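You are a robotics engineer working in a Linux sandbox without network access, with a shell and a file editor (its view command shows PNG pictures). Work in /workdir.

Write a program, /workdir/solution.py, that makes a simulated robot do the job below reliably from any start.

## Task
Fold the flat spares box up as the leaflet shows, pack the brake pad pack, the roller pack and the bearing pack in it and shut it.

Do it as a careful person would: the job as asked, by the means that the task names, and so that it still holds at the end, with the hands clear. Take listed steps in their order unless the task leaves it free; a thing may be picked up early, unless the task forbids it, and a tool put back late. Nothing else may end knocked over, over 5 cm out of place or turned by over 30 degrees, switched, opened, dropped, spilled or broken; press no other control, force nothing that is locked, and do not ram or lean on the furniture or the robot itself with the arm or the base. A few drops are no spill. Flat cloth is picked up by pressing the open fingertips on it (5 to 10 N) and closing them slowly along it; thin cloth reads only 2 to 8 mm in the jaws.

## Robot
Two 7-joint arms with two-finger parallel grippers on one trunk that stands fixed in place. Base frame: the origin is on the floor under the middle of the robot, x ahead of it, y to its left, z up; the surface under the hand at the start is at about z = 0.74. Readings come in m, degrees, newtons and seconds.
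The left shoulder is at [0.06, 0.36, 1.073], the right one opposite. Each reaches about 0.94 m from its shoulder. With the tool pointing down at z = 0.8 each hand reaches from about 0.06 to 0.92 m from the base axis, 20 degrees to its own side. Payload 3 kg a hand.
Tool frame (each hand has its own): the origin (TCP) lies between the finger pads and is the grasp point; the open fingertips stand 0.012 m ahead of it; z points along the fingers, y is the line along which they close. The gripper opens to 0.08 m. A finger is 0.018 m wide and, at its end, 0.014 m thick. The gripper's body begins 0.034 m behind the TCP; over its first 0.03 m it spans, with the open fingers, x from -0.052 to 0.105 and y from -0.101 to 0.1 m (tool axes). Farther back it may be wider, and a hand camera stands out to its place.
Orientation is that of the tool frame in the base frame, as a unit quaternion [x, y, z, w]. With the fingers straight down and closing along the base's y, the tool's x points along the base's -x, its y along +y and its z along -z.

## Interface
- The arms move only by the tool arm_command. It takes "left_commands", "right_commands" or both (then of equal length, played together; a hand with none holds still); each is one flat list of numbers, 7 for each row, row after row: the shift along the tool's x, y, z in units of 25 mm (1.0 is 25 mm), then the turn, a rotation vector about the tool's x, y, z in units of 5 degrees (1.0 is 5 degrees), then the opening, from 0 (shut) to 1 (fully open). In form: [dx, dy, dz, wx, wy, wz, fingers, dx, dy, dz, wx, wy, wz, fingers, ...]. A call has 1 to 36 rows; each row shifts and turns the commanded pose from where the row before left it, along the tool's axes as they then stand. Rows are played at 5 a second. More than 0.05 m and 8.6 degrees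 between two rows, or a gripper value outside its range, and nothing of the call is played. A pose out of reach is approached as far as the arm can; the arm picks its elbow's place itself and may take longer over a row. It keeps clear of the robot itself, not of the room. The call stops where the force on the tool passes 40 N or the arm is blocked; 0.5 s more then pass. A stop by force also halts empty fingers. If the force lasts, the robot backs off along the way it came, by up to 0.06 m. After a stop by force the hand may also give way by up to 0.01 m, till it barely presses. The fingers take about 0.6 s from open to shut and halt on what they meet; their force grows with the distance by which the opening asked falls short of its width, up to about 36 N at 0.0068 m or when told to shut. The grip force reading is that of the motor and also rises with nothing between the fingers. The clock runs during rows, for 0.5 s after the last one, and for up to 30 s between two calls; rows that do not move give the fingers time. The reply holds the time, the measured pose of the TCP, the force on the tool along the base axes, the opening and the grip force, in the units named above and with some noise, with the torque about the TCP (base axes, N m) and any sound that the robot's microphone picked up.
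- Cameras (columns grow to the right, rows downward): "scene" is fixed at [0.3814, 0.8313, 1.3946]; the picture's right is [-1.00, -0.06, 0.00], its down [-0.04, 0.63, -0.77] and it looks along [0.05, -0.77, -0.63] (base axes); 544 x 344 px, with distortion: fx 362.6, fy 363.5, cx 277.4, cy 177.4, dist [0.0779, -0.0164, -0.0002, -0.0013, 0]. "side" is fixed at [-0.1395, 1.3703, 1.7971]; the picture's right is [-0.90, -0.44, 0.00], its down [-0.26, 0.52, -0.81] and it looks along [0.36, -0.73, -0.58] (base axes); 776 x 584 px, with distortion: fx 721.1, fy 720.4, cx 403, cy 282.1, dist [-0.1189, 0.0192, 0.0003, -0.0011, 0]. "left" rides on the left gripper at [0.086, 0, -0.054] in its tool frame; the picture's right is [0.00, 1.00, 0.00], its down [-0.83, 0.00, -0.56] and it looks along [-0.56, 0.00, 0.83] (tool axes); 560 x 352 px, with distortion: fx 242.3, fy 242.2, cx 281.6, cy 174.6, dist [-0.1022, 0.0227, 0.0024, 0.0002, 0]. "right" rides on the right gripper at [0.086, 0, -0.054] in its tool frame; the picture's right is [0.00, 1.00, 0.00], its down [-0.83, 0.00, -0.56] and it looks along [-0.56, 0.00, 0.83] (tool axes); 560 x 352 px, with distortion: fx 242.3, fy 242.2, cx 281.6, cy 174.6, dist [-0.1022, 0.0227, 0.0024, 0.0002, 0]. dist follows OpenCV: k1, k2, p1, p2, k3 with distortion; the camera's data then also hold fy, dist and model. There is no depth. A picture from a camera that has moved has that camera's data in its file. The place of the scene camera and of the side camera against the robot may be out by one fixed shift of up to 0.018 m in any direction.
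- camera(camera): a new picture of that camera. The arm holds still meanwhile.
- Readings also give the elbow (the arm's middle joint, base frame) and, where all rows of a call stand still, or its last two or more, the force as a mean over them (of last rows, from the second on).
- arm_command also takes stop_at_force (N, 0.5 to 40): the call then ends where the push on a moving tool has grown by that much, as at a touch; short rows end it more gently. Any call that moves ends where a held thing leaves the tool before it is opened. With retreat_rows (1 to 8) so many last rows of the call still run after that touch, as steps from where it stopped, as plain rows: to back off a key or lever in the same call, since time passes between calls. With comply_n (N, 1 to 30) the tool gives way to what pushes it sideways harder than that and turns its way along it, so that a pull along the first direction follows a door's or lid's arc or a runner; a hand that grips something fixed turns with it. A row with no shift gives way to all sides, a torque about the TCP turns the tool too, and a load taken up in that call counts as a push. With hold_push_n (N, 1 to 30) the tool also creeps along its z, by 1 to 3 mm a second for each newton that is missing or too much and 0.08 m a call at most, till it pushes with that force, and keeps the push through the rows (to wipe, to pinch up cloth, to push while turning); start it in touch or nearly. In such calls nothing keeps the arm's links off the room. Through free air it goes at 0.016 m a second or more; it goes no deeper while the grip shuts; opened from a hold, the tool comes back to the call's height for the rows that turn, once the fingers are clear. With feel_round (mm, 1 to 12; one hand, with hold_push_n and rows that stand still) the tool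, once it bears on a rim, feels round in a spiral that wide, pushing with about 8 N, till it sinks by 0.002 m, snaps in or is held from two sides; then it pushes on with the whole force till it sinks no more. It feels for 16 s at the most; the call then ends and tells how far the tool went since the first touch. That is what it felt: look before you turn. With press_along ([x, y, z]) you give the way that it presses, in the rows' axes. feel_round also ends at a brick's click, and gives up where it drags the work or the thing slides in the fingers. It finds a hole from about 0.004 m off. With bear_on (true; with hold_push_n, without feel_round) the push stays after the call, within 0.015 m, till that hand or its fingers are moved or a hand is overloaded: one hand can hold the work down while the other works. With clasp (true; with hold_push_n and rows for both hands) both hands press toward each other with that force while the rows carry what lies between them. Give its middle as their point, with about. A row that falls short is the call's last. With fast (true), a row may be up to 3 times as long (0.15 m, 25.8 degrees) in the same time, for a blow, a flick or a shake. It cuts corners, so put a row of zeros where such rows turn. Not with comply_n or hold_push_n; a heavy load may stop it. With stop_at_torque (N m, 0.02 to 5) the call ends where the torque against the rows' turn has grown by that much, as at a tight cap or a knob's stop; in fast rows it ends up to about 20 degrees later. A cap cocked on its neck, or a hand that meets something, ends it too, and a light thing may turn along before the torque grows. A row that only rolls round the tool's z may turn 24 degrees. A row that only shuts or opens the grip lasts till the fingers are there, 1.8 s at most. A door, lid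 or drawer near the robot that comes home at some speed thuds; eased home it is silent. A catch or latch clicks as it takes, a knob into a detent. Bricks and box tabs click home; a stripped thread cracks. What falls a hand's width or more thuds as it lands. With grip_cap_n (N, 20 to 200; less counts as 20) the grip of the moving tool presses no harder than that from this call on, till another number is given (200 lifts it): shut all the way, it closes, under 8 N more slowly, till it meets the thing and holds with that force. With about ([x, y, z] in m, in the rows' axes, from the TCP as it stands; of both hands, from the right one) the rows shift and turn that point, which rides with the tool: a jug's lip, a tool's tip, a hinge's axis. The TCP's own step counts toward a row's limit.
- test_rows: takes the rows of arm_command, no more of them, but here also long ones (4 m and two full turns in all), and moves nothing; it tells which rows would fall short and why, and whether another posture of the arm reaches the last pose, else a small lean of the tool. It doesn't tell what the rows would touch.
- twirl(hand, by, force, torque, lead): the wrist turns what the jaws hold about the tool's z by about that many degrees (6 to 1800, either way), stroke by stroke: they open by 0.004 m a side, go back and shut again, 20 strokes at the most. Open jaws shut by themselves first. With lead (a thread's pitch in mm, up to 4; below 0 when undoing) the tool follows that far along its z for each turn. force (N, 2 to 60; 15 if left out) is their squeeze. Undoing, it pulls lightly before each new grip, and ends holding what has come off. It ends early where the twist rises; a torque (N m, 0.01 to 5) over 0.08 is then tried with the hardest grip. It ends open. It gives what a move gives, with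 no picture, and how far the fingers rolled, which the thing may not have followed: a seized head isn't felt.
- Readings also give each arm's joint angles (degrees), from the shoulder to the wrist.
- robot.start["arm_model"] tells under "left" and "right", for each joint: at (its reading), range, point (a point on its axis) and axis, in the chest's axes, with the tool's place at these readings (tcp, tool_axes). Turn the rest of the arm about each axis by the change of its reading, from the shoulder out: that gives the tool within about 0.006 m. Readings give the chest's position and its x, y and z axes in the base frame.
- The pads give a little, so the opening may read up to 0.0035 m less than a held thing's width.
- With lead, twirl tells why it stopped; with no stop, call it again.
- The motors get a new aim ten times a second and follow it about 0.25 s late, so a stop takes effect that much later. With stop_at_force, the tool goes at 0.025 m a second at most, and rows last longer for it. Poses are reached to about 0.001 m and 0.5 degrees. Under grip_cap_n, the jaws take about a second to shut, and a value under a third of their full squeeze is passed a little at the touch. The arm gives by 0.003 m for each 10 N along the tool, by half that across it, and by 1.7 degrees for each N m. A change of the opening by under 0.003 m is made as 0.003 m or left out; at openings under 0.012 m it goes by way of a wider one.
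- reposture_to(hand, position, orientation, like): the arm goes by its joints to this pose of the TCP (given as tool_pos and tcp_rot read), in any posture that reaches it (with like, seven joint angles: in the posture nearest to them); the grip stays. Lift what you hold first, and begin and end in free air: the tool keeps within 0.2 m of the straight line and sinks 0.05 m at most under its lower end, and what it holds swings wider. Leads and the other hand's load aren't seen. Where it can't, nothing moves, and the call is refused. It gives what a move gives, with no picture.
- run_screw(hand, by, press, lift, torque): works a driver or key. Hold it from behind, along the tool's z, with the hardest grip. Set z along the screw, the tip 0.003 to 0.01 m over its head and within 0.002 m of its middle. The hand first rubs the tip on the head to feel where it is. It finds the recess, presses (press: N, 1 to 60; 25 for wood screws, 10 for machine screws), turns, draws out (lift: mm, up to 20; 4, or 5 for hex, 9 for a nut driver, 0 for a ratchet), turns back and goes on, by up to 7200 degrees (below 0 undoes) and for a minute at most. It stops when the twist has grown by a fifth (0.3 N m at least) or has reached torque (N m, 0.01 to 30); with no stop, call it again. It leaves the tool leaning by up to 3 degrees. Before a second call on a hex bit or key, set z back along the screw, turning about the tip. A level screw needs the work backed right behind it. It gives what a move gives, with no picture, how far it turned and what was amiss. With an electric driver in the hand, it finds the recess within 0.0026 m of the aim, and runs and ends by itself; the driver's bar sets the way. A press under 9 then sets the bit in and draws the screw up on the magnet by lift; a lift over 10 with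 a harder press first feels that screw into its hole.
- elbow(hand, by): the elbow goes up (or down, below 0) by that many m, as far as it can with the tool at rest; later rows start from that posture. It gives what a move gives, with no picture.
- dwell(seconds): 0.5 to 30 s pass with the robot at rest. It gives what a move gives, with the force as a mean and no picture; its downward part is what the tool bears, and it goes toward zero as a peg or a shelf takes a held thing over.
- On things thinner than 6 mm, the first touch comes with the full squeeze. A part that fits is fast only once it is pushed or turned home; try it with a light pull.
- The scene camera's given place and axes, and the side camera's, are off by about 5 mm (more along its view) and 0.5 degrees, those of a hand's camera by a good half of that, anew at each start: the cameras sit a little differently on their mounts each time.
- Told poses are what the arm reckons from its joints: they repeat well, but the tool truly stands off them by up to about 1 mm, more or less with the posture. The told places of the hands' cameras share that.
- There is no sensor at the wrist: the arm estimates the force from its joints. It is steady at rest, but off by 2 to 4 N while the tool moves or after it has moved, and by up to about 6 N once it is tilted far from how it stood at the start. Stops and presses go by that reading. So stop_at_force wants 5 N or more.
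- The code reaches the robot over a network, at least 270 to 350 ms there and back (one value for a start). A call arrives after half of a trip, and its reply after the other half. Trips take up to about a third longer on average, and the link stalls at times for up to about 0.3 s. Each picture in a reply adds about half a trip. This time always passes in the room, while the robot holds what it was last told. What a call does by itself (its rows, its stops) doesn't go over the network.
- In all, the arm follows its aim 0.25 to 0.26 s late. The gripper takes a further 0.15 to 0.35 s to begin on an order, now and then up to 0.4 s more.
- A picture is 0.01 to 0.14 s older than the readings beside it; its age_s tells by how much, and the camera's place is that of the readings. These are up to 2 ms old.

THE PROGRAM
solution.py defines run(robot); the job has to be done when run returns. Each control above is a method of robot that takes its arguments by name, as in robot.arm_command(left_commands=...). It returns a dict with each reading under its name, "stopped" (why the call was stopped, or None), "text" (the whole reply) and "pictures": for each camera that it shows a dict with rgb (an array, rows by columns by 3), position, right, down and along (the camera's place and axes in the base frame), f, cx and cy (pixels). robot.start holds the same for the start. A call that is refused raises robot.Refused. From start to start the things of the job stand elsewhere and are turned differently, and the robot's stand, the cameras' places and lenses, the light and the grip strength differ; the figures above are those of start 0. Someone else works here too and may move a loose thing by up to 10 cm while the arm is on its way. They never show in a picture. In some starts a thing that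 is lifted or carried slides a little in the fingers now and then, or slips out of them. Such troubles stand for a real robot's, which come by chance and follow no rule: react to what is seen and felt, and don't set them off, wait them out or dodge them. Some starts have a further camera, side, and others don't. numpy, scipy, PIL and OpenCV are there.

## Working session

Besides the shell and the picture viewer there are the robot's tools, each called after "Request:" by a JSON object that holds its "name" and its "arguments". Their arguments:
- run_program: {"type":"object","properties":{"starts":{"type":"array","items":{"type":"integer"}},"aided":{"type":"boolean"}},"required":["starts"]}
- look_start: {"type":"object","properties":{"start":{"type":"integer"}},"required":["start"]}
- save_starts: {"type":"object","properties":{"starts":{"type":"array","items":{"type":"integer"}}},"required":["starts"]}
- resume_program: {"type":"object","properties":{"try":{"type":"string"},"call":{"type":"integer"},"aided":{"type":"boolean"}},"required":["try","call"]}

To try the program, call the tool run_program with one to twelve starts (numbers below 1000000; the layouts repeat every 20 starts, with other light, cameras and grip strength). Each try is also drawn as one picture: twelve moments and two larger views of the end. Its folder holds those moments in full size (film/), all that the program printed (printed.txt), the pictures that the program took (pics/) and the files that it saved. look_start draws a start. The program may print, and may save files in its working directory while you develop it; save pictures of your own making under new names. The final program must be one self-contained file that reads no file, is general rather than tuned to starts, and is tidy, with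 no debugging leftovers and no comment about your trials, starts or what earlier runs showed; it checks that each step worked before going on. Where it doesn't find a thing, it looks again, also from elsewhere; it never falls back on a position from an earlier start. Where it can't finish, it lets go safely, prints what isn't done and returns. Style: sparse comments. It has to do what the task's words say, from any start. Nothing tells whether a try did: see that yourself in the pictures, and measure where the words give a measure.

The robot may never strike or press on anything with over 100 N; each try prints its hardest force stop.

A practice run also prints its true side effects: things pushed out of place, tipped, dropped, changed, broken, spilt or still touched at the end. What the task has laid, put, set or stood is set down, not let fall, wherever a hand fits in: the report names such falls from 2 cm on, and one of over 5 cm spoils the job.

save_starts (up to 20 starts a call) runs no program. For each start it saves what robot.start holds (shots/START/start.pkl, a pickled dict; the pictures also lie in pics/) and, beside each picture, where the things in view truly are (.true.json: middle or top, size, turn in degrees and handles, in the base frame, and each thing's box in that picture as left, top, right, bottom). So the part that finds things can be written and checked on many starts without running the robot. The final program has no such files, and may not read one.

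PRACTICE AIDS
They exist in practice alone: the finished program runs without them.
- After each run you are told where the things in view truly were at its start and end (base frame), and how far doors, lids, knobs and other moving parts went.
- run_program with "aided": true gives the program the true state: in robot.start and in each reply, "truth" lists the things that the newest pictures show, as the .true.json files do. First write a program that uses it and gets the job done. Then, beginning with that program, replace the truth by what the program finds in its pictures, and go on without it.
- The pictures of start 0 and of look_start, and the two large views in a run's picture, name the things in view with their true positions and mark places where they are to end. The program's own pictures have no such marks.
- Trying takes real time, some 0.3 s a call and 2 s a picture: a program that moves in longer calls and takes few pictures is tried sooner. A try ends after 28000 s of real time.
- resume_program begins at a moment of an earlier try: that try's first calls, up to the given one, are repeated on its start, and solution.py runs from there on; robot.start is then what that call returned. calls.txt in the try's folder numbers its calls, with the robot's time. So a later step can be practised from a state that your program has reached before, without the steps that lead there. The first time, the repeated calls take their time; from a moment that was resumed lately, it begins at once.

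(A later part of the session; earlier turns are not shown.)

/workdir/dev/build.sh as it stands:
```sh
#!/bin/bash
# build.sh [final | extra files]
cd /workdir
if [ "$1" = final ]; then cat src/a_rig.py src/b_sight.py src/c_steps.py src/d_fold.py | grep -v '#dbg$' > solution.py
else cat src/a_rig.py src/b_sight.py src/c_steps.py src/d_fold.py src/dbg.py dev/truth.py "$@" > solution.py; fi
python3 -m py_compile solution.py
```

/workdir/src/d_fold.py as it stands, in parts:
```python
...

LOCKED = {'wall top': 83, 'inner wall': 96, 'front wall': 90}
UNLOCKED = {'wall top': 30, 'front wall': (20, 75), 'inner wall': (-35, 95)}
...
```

```bash
cd /workdir; cat src/b_sight.py; cat src/dbg.py; cat dev/truth.py; cat dev/mk.sh
```

```text
# ---------------------------------------------------------------- cameras

def block(xs, ys, zs):
    return np.array([[x, y, z] for x in xs for y in ys for z in zs], float)


def solid(points):
    """A convex body as the planes that bound it."""
    return np.unique(ConvexHull(points).equations.round(6), axis=0)


def placed(planes, T):
    return planes @ np.linalg.inv(T)


FINGER = solid(np.vstack([block((-11, 11), (-2, 15), (14,)), block((-12, 12), (-2, 28), (-22, -40))]))
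PALM = solid(block((-31, 31), (-106, 106), (-31, -130)))
WRIST = [solid(block((-56, 118), (-26, 26), (-44, -110))), solid(block((-75, 75), (-75, 75), (-110, -380)))]


class View:
    """A picture from a hand's camera, in table coordinates: the base frame, lowered to the table top."""

    def __init__(self, picture, hand, tools, mount):
        self.hand, self.rgb = hand, picture['rgb'].astype(np.float32)
        self.log = np.log(self.rgb + 12)
        told = np.array([picture[k] for k in ('right', 'down', 'along')])
        self.told = 1000 * np.array(picture['position']) - TABLE * Z, told
        self.focal, self.centre = np.array([picture['f'], picture.get('fy', picture['f'])]), [picture['cx'], picture['cy']]
        self.dist = picture.get('dist', np.zeros(5))
        self.mount(mount)
        self.hands = []
        for h, (T, gap) in tools.items():
            fingers = [placed(FINGER, T @ rigid(rot(Z, a)) @ rigid(p=gap / 2 * Y)) for a in (0, 180)]
            self.hands += fingers + [placed(part, T) for part in [PALM] + WRIST * (h != hand)]

    def mount(self, error):
        """Corrects the camera's told place by a shift and a turn in its own axes."""
        eye, axes = self.told
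        self.eye, self.axes = eye + error[:3] @ axes, Rotation.from_rotvec(np.radians(error[3:])).as_matrix().T @ axes

    def project(self, points):
        """Pixels; far outside the picture for what the camera can't see."""
        local = (points - self.eye) @ self.axes.T
        depth = np.maximum(local[..., 2], 1e-3)
        x, y = np.clip(local[..., 0] / depth, -3, 3), np.clip(local[..., 1] / depth, -3, 3)
        (k1, k2, p1, p2, k3), r = self.dist, x * x + y * y
        s = 1 + r * (k1 + r * (k2 + r * k3))
        return np.stack([x * s + 2 * p1 * x * y + p2 * (r + 2 * x * x),
                         y * s + 2 * p2 * x * y + p1 * (r + 2 * y * y)], -1) * self.focal + self.centre

    def on_plane(self, pixel, z):
        matrix = np.array([[self.focal[0], 0, self.centre[0]], [0, self.focal[1], self.centre[1]], [0, 0, 1]])
        ray = np.r_[cv2.undistortPoints(pixel[None, None], matrix, np.array(self.dist, float))[0, 0], 1] @ self.axes
        return self.eye + ray * (z - self.eye[2]) / min(ray[2], -1e-3)

    def faces(self, point):
        """Whether the camera looks down on this point, not too flatly."""
        return self.inside(self.project(point), -10) and unit(self.eye - point)[2] > 0.45

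    def inside(self, pixels, margin=0):
        return ((pixels >= margin) & (pixels <= np.array(self.rgb.shape[1::-1]) - 1 - margin)).all(-1)

    def clear(self, points, bodies=()):
        """Which points are hidden neither by the hands nor by these bodies."""
        ray, seen = self.eye - points, np.ones(len(points), bool)
        start = 0.5 / np.linalg.norm(ray, axis=1)
        for planes in [*self.hands, *bodies]:
            rate = ray @ planes[:, :3].T + 1e-9
            share = -(points @ planes[:, :3].T + planes[:, 3]) / rate
            enters, leaves = np.where(rate < 0, share, 0).max(1), np.where(rate > 0, share, 1).min(1)
            seen &= np.maximum(enters, start) > leaves
        return seen

    def sample(self, image, pixels):
        flat = pixels.reshape(len(pixels), -1, 2).astype(np.float32)
        values = cv2.remap(image, flat, None, cv2.INTER_LINEAR, borderMode=cv2.BORDER_REPLICATE)
        return values.reshape(pixels.shape[:-1] + image.shape[2:])


# ---------------------------------------------------------------- the box

def flipped(outline, sx=-1, sy=1):
    return [(sx * x, sy * y) for x, y in outline]


def symmetric(*half):
    return [*half, *flipped(half)[::-1]]


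SIDE = [(91.5, -83.5), (145, -83.5), (145, 83.5), (91.5, 83.5)]
EAR = [(94.5, 83.5), (143.3, 83.5), (143.3, 122), (132.5, 142.5), (94.5, 142.5)]
WING = [(87.5, 146), (96, 147.5), (106, 153), (115, 163), (133, 196), (133, 279), (87.5, 296.5)]
# Parent, a point of the crease, its axis, and the outline in the flat blank. The angles of the base and of the back
# wall are those against the table, about the crease between them.
PANELS = {
    'base': (None, (0, 86.5), -X, symmetric((91.5, -86.5), (91.5, 86.5))),
    'far side': ('base', (91.5, 0), -Y, SIDE),
    'near side': ('base', (-91.5, 0), Y, flipped(SIDE)),
    'far back ear': ('far side', (0, 83.5), X, EAR),
    'near back ear': ('near side', (0, 83.5), X, flipped(EAR)),
    'far front ear': ('far side', (0, -83.5), -X, flipped(EAR, 1, -1)),
    'near front ear': ('near side', (0, -83.5), -X, flipped(EAR, -1, -1)),
    'front wall': ('base', (0, -86.5), -X, symmetric((92.5, -86.5), (92.5, -139.8))),
    'wall top': ('front wall', (0, -139.8), -X, symmetric((88, -139.8), (88, -146.5))),
    'inner wall': ('wall top', (0, -146.5), -X, symmetric((88, -146.5), (86, -198.5), (68, -198.5), (66, -201.5),
                                                          (33, -201.5), (31, -198.5))),
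    'back wall': (None, (0, 86.5), X, symmetric((92.5, 86.5), (92.5, 139.5))),
    'lid': ('back wall', (0, 139.5), X, symmetric((88, 139.5), (88, 303.5))),
    'far wing': ('lid', (87.5, 0), -Y, WING),
    'near wing': ('lid', (-87.5, 0), Y, flipped(WING)),
    'flap': ('lid', (0, 303.5), X, symmetric((82.5, 303.5), (71, 348.5))),
}
NAMES = list(PANELS)
PARENT = np.array([NAMES.index(p[0]) if p[0] else -1 for p in PANELS.values()])
PIVOT = np.array([[*p[1], CARD / 2] for p in PANELS.values()])
AXIS = np.array([p[2] for p in PANELS.values()])
OUTLINE = [np.array([[x, y, CARD / 2] for x, y in p[3]]) for p in PANELS.values()]
PLATES = [solid(np.vstack([o - 0.3 * Z, o + 0.3 * Z])) for o in OUTLINE]


def carried_by():
    carries = np.eye(len(NAMES), dtype=bool)
    for i, parent in enumerate(PARENT):
        if parent >= 0:
            carries[:, i] |= carries[:, parent]
    return carries


def edge_pieces():
    """Short pieces of the cut edges and creases: panel, is a crease, middle, half length as a vector, way outward."""
    pieces = []
    for i, outline in enumerate(OUTLINE):
        for a, b in zip(outline, np.roll(outline, -1, 0)):
            on = [j for j in range(len(NAMES)) if (j == i or PARENT[j] == i)
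                  and np.abs(np.cross([a - PIVOT[j], b - PIVOT[j]], AXIS[j])).max() < 0.6]
            length, out = np.linalg.norm(b - a), unit(np.cross(b - a, Z))
            if length < 8 or on not in ([], [i]) or i == 0:
                continue
            n = int(np.ceil(length / 16))
            out *= np.sign(out @ (a - outline.mean(0)))
            pieces += [(i, bool(on), a + (b - a) * (k + 0.5) / n, (b - a) * 0.42 / n, out) for k in range(n)]
    return [np.array(column) for column in zip(*pieces)]


def carried(names):
    return CARRIES[[NAMES.index(name) for name in names]].any(0)


CARRIES = carried_by()
PANEL_OF, IS_CREASE, MIDDLE, HALF, OUTWARD = edge_pieces()


def dot(a, b):
    return (a * b).sum(-1, keepdims=True)


def units(v):
    return v / (np.linalg.norm(v, axis=-1, keepdims=True) + 1e-9)


class Box:
    """Place (x, y, z, yaw) and fold angles, fitted to the edges in pictures."""

    def __init__(self, x, y, yaw, folds=np.zeros(len(NAMES))):
        self.state = np.r_[x, y, 0, yaw, folds]
        self.doubt = self.in_sight = self.matched = None

    def copy(self, place=None):
        return Box(*(self.place() if place is None else place), self.state[4:])

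    def sure(self):
        return self.matched.sum() > max(20, 0.6 * self.in_sight.sum()) and self.doubt[:2].max() < 2

    def __getitem__(self, name):
        return self.state[4 + NAMES.index(name)]

    def __setitem__(self, name, angle):
        self.state[4 + NAMES.index(name)] = angle

    def place(self):
        return self.state[[0, 1, 3]]

    def frames(self):
        turns, frames = Rotation.from_rotvec(AXIS * np.radians(self.state[4:, None])).as_matrix(), []
        root = rigid(rot(Z, self.state[3]), self.state[:3])
        for parent, R, pivot in zip(PARENT, turns, PIVOT):
            frames.append((root if parent < 0 else frames[parent]) @ rigid(R, pivot - R @ pivot))
        return np.array(frames)

    def bodies(self):
        return [placed(plate, T) for plate, T in zip(PLATES, self.frames())]

    def outlines(self):
        return [outline @ T[:3, :3].T + T[:3, 3] for outline, T in zip(OUTLINE, self.frames())]

    def edges(self, view, panels):
        """The pieces in sight: panel, point, half length and, where the fluted face shows, half its width."""
        frames, keep = self.frames(), panels[PANEL_OF]
        panel, crease = PANEL_OF[keep], IS_CREASE[keep, None]
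        R = frames[panel, :3, :3]
        point, half, out = [np.einsum('nij,nj->ni', R, v[keep]) for v in (MIDDLE, HALF, OUTWARD)]
        point += frames[panel, :3, 3]
        sight, face = units(view.eye - point), R[:, :, 2] * CARD / 2
        fluted = ~crease & (dot(out, sight) > 0)
        onward = np.einsum('nij,nj->ni', frames[np.maximum(PARENT[panel], 0), :3, :3], OUTWARD[keep])
        across, corner = units(np.cross(half, sight)), units(out - onward)
        contour = dot(out, across) * dot(onward, across) < 0
        fold = CARD / 2 * np.where(contour, across * np.sign(dot(out, across)),
                                   corner * np.where(dot(corner, sight) > 0, 1, -1.4))
        point += np.where(crease, fold, ~fluted * face * np.sign(dot(face, sight)))
        seen = (~crease | (dot(out, onward) < cos(28)))[:, 0]
        seen &= view.inside(view.project(point + half), 3) & view.inside(view.project(point - half), 3)
        seen &= np.abs(dot(units(half), sight))[:, 0] < 0.93
        ends = np.vstack([point[seen] + half[seen], point[seen] - half[seen]])
        seen[seen] = view.clear(ends, self.bodies()).reshape(2, -1).all(0)
        return panel[seen], point[seen], half[seen], (face * fluted)[seen], crease[seen, 0]

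    def measure(self, view, reach, panels=None):
        """For each piece in sight, how much it looks like an edge at each half pixel across it, and how it moves."""
        panel, point, half, width, crease = self.edges(view, np.ones(len(NAMES), bool) if panels is None else panels)
        if not len(panel):
            return None
        at, along = view.project(point), (view.project(point + half) - view.project(point - half)) / 2
        across = units(along[:, ::-1] * [1, -1])
        slope = np.hstack([dot(view.project(point + 0.1 * d) - at, across) / 0.1 for d in np.eye(3)])
        spread = np.minimum(np.round(1.8 * np.abs(dot(slope, width))).astype(int), 10)
        steps = np.arange(-2 * reach - 16, 2 * reach + 17) / 2
        pixels = (at[:, None, None] + steps[:, None, None] * across[:, None, None]
                  + np.linspace(-1, 1, 15)[:, None] * along[:, None, None])
        patch, shown = view.sample(view.log, pixels), view.inside(pixels[:, :, 7], 1)
        rise = gaussian_filter1d(patch.mean(2), 1.5, axis=1, order=1) * 5 * shown[..., None]
        # A fluted face shows as a bar that is dark, at least in its holes.
        grey = patch.mean(3)
        dark = gaussian_filter1d(grey.mean(2) - 2 * grey.std(2), 1.5, axis=1, order=1) * 5 * shown
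        middle = np.arange(16, len(steps) - 16)
        down, up = [np.maximum(0, sign * np.take_along_axis(dark, middle + sign * spread, 1)) for sign in (-1, 1)]
        bar = (down + up + np.minimum(down, up)) / 2
        strength = np.where(spread > 0, bar, np.sqrt((rise[:, middle] ** 2).mean(2)))
        return dict(panel=panel, point=point, slope=slope, crease=crease, score=strength / (strength + 0.2))

    def rates(self, view, found):
        """Pixels across each piece for a unit of each number of the state, and of the camera's mount."""
        frames, point, slope = self.frames(), found['point'], found['slope']
        axes = np.einsum('nij,nj->ni', frames[:, :3, :3], AXIS)
        pivots = np.einsum('nij,nj->ni', frames[:, :3, :3], PIVOT) + frames[:, :3, 3]
        torque = np.radians(np.cross(point[:, None] - np.vstack([self.state[:3], view.eye, pivots]), slope[:, None]))
        folds = (torque[:, 2:] * axes).sum(2) * CARRIES.T[found['panel']]
        return np.hstack([slope, torque[:, 0, 2:], folds]), -np.hstack([slope @ view.axes.T, torque[:, 1] @ view.axes.T])

    def shift(self, views, panels, reach):
        """Tries all places within reach."""
        span = np.arange(-reach, reach + 0.1)
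        tried = np.array(np.meshgrid(span, span, 0, np.arange(-reach, reach + 0.1, 2) / 4)).reshape(4, -1).T
        total = -0.002 * (tried ** 2).sum(1)
        for view in views:
            found = self.measure(view, 30, panels)
            if found:
                score = maximum_filter1d(found['score'], 3, axis=1)
                offsets = np.clip(np.round(2 * self.rates(view, found)[0][:, :4] @ tried.T), -60, 60).astype(int)
                total += np.take_along_axis(score, offsets + 60, 1).sum(0)
        self.state[:4] += tried[total.argmax()]

    def sweep(self, views, name, angles, panels):
        """Tries these angles for one fold."""
        panels, totals = panels & CARRIES[NAMES.index(name)], []
        for self[name] in angles:
            found = [self.measure(view, 1, panels) for view in views]
            totals.append(sum((f['score'].max(1) - 0.45) @ np.where(f['crease'], 0.5, 1) for f in found if f))
        self[name] = angles[np.argmax(totals)]

    def refine(self, views, mounts, slack, reaches=(5, 4, 3, 2, 2)):
        """Least squares for the state and the cameras' mounts; slack says how far each number may be out."""
        n, prior = len(self.state), self.state.copy()
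        known = block_diag(np.diag(1 / slack ** 2), mounts.known, np.diag(np.tile(1 / WOBBLE ** 2, len(views))))
        change = np.zeros(len(known))
        for reach in reaches:
            H, pull, hits = known.copy(), -known @ change, np.zeros((2, len(NAMES)))
            for k, view in enumerate(views):
                shared, own = n + 6 * HANDS.index(view.hand) + np.arange(6), n + 12 + 6 * k + np.arange(6)
                view.mount(mounts.error[shared - n] + change[shared] + change[own])
                found = self.measure(view, reach)
                if not found:
                    continue
                offset, score = peaks(found['score'], reach)
                J = np.zeros((len(offset), len(known)))
                J[:, :n], J[:, shared] = self.rates(view, found)
                J[:, own] = J[:, shared]
                noise = (0.4 + 0.3 * (found['slope'] ** 2).sum(1)) * np.where(found['crease'], 6, 1)
                weight = np.clip(4 * score - 1.2, 0, 1) / (noise + (4 * offset / reach) ** 2 / 3)
                H += J.T * weight @ J
                pull += J.T @ (weight * offset)
                cut = ~found['crease']
                np.add.at(hits, (0, found['panel']), cut)
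                np.add.at(hits, (1, found['panel']), cut & (score > 0.4) & (np.abs(offset) < 1.5))
            change += np.linalg.solve(H, pull)
            self.state = prior + change[:n]
        spread = np.linalg.inv(H)
        self.doubt, (self.in_sight, self.matched) = np.sqrt(np.diag(spread))[:n], hits
        return Mounts(mounts.error + change[n:n + 12], spread[n:n + 12, n:n + 12])


def peaks(score, reach):
    """The offset in pixels and the height of the best peak near the middle of each row."""
    steps, rows = np.arange(-2 * reach, 2 * reach + 1) / 2, np.arange(len(score))
    inner = score[:, 1:-1]
    tops = inner * (inner >= score[:, :-2]) * (inner >= score[:, 2:])
    best = (tops * (1 - 0.3 * (steps[1:-1] / reach) ** 2)).argmax(1)
    a, b, c = [score[rows, best + k] for k in range(3)]
    return steps[best + 1] + np.clip(0.25 * (c - a) / np.maximum(2 * b - a - c, 1e-6), -0.25, 0.25), tops[rows, best]


WOBBLE = np.array([0.4, 0.4, 0.4, 0.1, 0.1, 0.1])


class Mounts:
    """How the two hand cameras sit, against what they tell, and how well that is known."""

    def __init__(self, error=np.zeros(12), spread=np.diag(np.tile([2, 2, 3.5, 0.3, 0.3, 0.3], 2) ** 2)):
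        self.error, self.known = error, np.linalg.inv(spread)

    def __getitem__(self, hand):
        return self.error.reshape(2, 6)[HANDS.index(hand)]


def fit(box, views, mounts, loose, reach=10):
    """The box as the views show it; loose gives the angle or the range of each fold that may have changed much."""
    box, ranges = box.copy(), {name: span for name, span in loose.items() if np.size(span) == 2}
    for name in loose.keys() - ranges.keys():
        box[name] = loose[name]
    box.shift(views, ~carried(ranges), reach)
    for k, (name, (low, high)) in enumerate(ranges.items()):
        box.sweep(views, name, np.arange(low, high + 1, 1.5), ~carried(list(ranges)[k + 1:]))
    box.refine(views, mounts, np.r_[3, 3, 0.3, 1, np.where(np.abs(box.state[4:]) < 4, 0.7, 3)])
    return box


# ---------------------------------------------------------------- the table and what lies on it

CELL, FINE = 4, 1.5
GRID = np.stack(np.meshgrid(np.arange(100, 1000, CELL), np.arange(-600, 800, CELL), [0], indexing='ij'), -1)[:, :, 0]
PATCH = FINE * np.stack(np.meshgrid(np.arange(-66, 67), np.arange(-66, 67), [0], indexing='ij'), -1)[:, :, 0]
# Size, and a test for the pack's colour in log red, green and blue.
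PACKS = {
    'brake pad pack': ((80, 50, 21), lambda r, g, b: r - g > 0.52),
    'roller pack': ((68, 46, 20), lambda r, g, b: g - b > 0.68),
    'bearing pack': ((48, 48, 19), lambda r, g, b: (b - r > 0.4) & (b - g > 0.19)),
}


def cells(points):
    index = np.round((np.asarray(points)[..., :2] - GRID[0, 0, :2]) / CELL).astype(int)
    return tuple(np.moveaxis(np.clip(index, 0, np.array(GRID.shape[:2]) - 1), -1, 0))


def hue(log):
    return log[..., :2] - log[..., 1:]


def is_card(colour):
    return (np.abs(colour - [0.21, 0.35]) < [0.13, 0.17]).all(-1)


def distance(mask, cell=CELL):
    return cv2.distanceTransform(np.uint8(~mask), cv2.DIST_L2, 5) * cell


def footprint(bodies, origin=GRID[0, 0], shape=GRID.shape[:2], cell=CELL):
    mask = np.zeros(shape, np.uint8)
    for points in bodies:
        cv2.fillConvexPoly(mask, cv2.convexHull(np.int32(16 * (points - origin)[:, 1::-1] / cell)), 1, shift=4)
    return mask > 0


def from_above(view):
    """The picture's colours laid on the table's plane, and where it shows that."""
    pixels = view.project(GRID)
    shown = view.inside(pixels, 1) & (np.linalg.norm(GRID - view.eye, axis=2) < 2.5 * view.eye[2])
    shown[shown] = view.clear(GRID[shown])
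    log = view.sample(cv2.GaussianBlur(view.log, (0, 0), 1), pixels)
    return hue(log), shown & (log[..., 1] > 3.6)


def match_outline(maps, bodies, at, yaws, cell, half):
    """Slides and turns the outline of bodies(yaw), seen as if near at, over each view's map of evidence.

    Gives the best score, from -1 to 1, the yaw and the cell."""
    best = -1, 0, (0, 0)
    for yaw in yaws:
        total, weight, parts = 0, 0, bodies(yaw)
        for view, score in maps:
            shadows = [view.eye + (p - view.eye) * (at[2] - view.eye[2]) / np.minimum(p[:, 2:] - view.eye[2], -30)
                       for p in parts]
            shape = footprint(shadows, at - half * cell, (2 * half + 1,) * 2, cell)
            rim = distance(shape, 1) <= 4
            mould = np.float32(2.0 * shape - rim) / rim.sum()
            total = total + cv2.matchTemplate(np.float32(score), np.float32(mould), cv2.TM_CCORR)
            weight = weight + cv2.matchTemplate(np.float32(score != 0), np.float32(abs(mould)), cv2.TM_CCORR)
        total /= np.maximum(weight, 0.85)
        best = max(best, (total.max(), yaw, np.unravel_index(total.argmax(), total.shape)))
    return best


def find_box(views, like, turn):
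    """Roughly where a box folded like this one is, turned from it by up to turn; or None."""
    maps = [(view, np.pad(shown * np.where(is_card(colour), 1, -1), 100))
            for view, (colour, shown) in zip(views, map(from_above, views))]
    x, y, yaw = like.place()
    score, yaw, cell = match_outline(maps, lambda a: like.copy((x, y, a)).outlines(), np.array([x, y, 0]),
                                     yaw + np.arange(-turn, turn + 1, 3), CELL, 100)
    log('find_box', score, yaw, GRID[cell]) #dbg
    return like.copy((*GRID[cell][:2], yaw)) if score > 0.5 else None


class Table:
    """The table's top as far as it was seen; how far each place is from its edge, and from the leaflet."""

    def __init__(self, views, box):
        card, maps = distance(footprint(box.outlines())), [from_above(view) for view in views]
        bare, beside = np.zeros(card.shape, bool), (card > 8) & (card < 50)
        for hand in HANDS:
            own = [m for m, view in zip(maps, views) if view.hand == hand]
            usual = np.median(np.vstack([colour[shown & beside] for colour, shown in own]), axis=0)
            for colour, shown in own:
                bare |= shown & (np.abs(colour - usual) < 0.09).all(2) & (np.abs((colour - usual).sum(2)) < 0.13)
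        bare = cv2.medianBlur(np.uint8(bare | (card <= 8)), 5)
        labels = cv2.connectedComponents(bare)[1]
        self.top = footprint([GRID[(labels == labels[cells(box.state)]) & (card > 35)]])
        self.near, self.from_edge = GRID[self.top][:, 0].min(), distance(~self.top)
        _, labels, stats, _ = cv2.connectedComponentsWithStats(
            cv2.morphologyEx(np.uint8(self.top & (bare == 0)), cv2.MORPH_OPEN, np.ones((5, 5), np.uint8)))
        leaflet = (labels > 0) & (stats[labels, cv2.CC_STAT_AREA] * CELL ** 2 > 160 ** 2)
        self.from_leaflet = np.minimum(distance(leaflet), 1000) - distance(~leaflet)


class Pack:
    """A pack as it lies: its middle, its yaw and its size along its own axes."""

    def __init__(self, name, at, yaw, size):
        self.name, self.at, self.yaw, self.size = name, np.array(at, float), yaw, np.array(size, float)

    def corners(self):
        return block(*np.outer(self.size, [-0.5, 0.5])) @ rot(Z, self.yaw).T + self.at


def sightings(view, name, z):
    """Where the patches of the pack's colour lie, if at height z, and how many pixels they have."""
    mask = np.uint8(PACKS[name][1](*cv2.split(cv2.GaussianBlur(view.log, (0, 0), 0.7))))
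    _, _, stats, middles = cv2.connectedComponentsWithStats(cv2.morphologyEx(mask, cv2.MORPH_OPEN, np.ones((3, 3), np.uint8)))
    found = [(view.on_plane(middle, z), count) for middle, count in zip(middles[1:], stats[1:, cv2.CC_STAT_AREA])]
    return [(p, count) for p, count in found if 25 < count < 9000 * (view.focal[0] / np.linalg.norm(p - view.eye)) ** 2]


def evidence(view, name, points, bodies):
    """How much the picture speaks for the pack at these points: its colour does most, labels and glare less."""
    pixels = view.project(points)
    shown = view.inside(pixels, 1)
    shown[shown] = view.clear(points[shown], bodies)
    log = view.sample(view.log, pixels)
    colour, light = hue(log), log[..., 1]
    tests = {n: test(*cv2.split(log)) for n, (_, test) in PACKS.items()}
    plain = shown & ~np.any(list(tests.values()), 0)
    card, score = plain & is_card(colour), np.where(plain, 0.7, -1)
    for ground, alike, brighter in ((card, 0.09, np.inf), (plain & ~card & (light < 5.2), 0.13, 0.3)):
        if ground.sum() > 1500:
            score[(np.abs(colour - np.median(colour[ground], 0)) < alike).all(-1)
                  & (light < np.median(light[ground]) + brighter)] = -1
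    return np.where(tests[name], 1.2, score) * shown


def find_pack(name, views, area, floor=0, bodies=()):
    """The pack, lying in this area on any of its faces; or None."""
    (a, b, c), best, found, tried = PACKS[name][0], 0.55, None, []
    for spot, _ in sorted((s for view in views for s in sightings(view, name, floor + c / 2)), key=lambda s: -s[1]):
        if best > 0.7 or len(tried) == 4 or not area[cells(spot)] or any(np.linalg.norm(spot - p) < 25 for p in tried):
            continue
        tried.append(spot)
        for size, odds in (((a, b, c), 0), ((a, c, b), 0.1), ((b, c, a), 0.12)):
            at, yaw = np.r_[spot[:2], floor + size[2] / 2], 0
            maps = [(view, evidence(view, name, at + PATCH, bodies)) for view in views if view.faces(at)]
            if not maps or best > 0.8:
                continue
            for turns in (np.arange(0, 180, 6), np.arange(-4, 5)):
                score, yaw, cell = match_outline(maps, lambda w: [Pack(name, at, w, size).corners()], at, yaw + turns, FINE, 44)
            if score - odds > best:
                best, found = score - odds, Pack(name, at + PATCH[44:, 44:][cell], yaw, size)
                found.score = score #dbg
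    return found


np.set_printoptions(precision=1,suppress=True,linewidth=200)
import pickle,sys,types
_m=sys.modules['sol']=types.ModuleType('sol')
for _c in (Mounts,Box,Table,Bench,Pack,Load): _c.__module__='sol'; setattr(_m,_c.__name__,_c)
_out=open('trace.txt','w')
def log(*a,**k): _print(*a,file=_out,**k); _out.flush()
_print=print
def print(*a): _print(*a); log('>>',*a)
class Logged:
    def __init__(s,robot):
        s._r=robot; s.start=robot.start; s.Refused=robot.Refused; s._f=open('log.pkl','wb'); s.T={}; s.now={}; s.n=0; s._put('start',{},robot.start)
    def _put(s,n,kw,out):
        pickle.dump((n,kw,out),s._f); s._f.flush()
        new={t['name'].replace('flat spares box ',''):t for t in out.get('truth',[])}; s.T.update(new)
        if n!='camera': s.now={}
        s.now.update(new)
    def __getattr__(s,n):
        def call(**kw):
            s.n+=1; out=getattr(s._r,n)(**kw); s._put(n,kw,out); return out
        return call
_ab=lambda n:''.join(w[0] for w in n.split()) if n!='lid' else n
def show(g,tag):
    T=g.robot.T; b=T.get('flat spares box')
    if not b: return
    log('  ##',tag,g.axes.T@(np.array(b['centre'])*1000-g.origin),b['yaw'],b['tilt'],' '.join(f"{_ab(TN.get(n,n))}={t['now']:.0f}" for n,t in sorted(T.items()) if 'now' in t and abs(t['now'])>0.5))
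_look=Job.look
def _dlook(g,*a,**k):
    r=_look(g,*a,**k); B=g.box; s=f"LOOK c{g.robot.n} t{g.reply['t']:.0f} {B.place()} {B.matched.sum():.0f}/{B.in_sight.sum():.0f}"
    loose={n for q in a for n in q}
    if 'flat spares box' in g.robot.T:
        T=true_box(g.robot.T,g.robot.now); d=B.state-T.state
        s+=f" err {d[[0,1,3]]} "+' '.join('%s %.0f%+.0f'%(_ab(n),T[n],d[4+i]) for i,n in enumerate(NAMES) if n in loose or abs(d[4+i])>4)
    else: s+=' '+' '.join('%s %.0f'%(_ab(n),B[n]) for n in NAMES if n in loose)
    log(s); return r
Job.look=_dlook
_insist=Job.insist
def _dinsist(g,what,*a,**k):
    log(f"== {what} c{g.robot.n} t{g.reply['t']:.0f}",*[f"{swivel(h,g.reply[h+'_joint angles']):.0f}" for h in HANDS])
    pickle.dump({k:v for k,v in g.__dict__.items() if k not in('robot','reply')},open(f'job_{g.robot.n}.pkl','wb'))
    return _insist(g,what,*a,**k)
Job.insist=_dinsist
_run=run
def run(robot): _run(Logged(robot))
TN={'right side':'far side','left side':'near side','right back ear':'far back ear','left back ear':'near back ear','right front ear':'far front ear','left front ear':'near front ear','right lid wing':'far wing','left lid wing':'near wing','lid flap':'flap'}
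TPIV={'far side':(91.5,0),'near side':(-91.5,0),'front wall':(0,-86.5),'wall top':(0,-139.8),'inner wall':(0,-146.5),'back wall':(0,86.5),'lid':(0,139.5),'flap':(0,303.5),'far wing':(87.5,221.5),'near wing':(-87.5,221.5),
      'far back ear':(118.5,83.5),'near back ear':(-118.5,83.5),'far front ear':(118.5,-83.5),'near front ear':(-118.5,-83.5)}
def true_box(T,now):
    """precise state from the rounded truth: T all known, now = fresh entries"""
    from scipy.optimize import least_squares
    b=T['flat spares box']; B=Box(b['centre'][0]*1000,b['centre'][1]*1000,b['yaw'])
    for n,t in T.items():
        if 'now' in t: B[TN.get(n,n)]=t['now']
    bw=B['back wall']; obs=[(NAMES.index(TN.get(n,n)),np.array([*TPIV[TN.get(n,n)],1.4,1]),np.array(t['pivot'])*1000-TABLE*Z) for n,t in now.items() if 'pivot' in t]
    if 'flat spares box' in now: obs.append((0,np.array([0,0,1.4,1]),np.array(b['centre'])*1000-TABLE*Z))
    def res(p):
        B.state[[0,1,3]]=p[:3]; B['base']=p[3]; B['back wall']=bw-p[3]; F=B.frames()
        return np.r_[np.concatenate([(F[i]@q)[:3]-o for i,q,o in obs]+[[]]),p[2]-b['yaw'],p[3]-b['tilt'],(p[:2]-p0[:2])*1e-3]
    p0=np.r_[B.place(),b['tilt']]; r=least_squares(res,p0); B.res=res(r.x)
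    return B
#!/bin/bash
# mk.sh RUN CALL body.py : debug build that starts from a saved job state
cd /workdir
python3 - "$1" "$2" <<'P'
import sys,base64,lzma
d=open(f'/workdir/runs/{sys.argv[1]}/job_{sys.argv[2]}.pkl','rb').read()
open('/tmp/state.py','w').write("\n\nimport base64,lzma\nSTATE=%r\n"%base64.b64encode(lzma.compress(d)).decode())
P
dev/build.sh /tmp/state.py dev/res.py "$3"; ls -la solution.py
```

```bash
cd /workdir; sed -i "s/LOCKED = {'wall top': 83, 'inner wall': 96, 'front wall': 90}/LOCKED = {'wall top': 88, 'inner wall': 91, 'front wall': 90}/" src/d_fold.py; dev/build.sh
```

```text
(no output)
```

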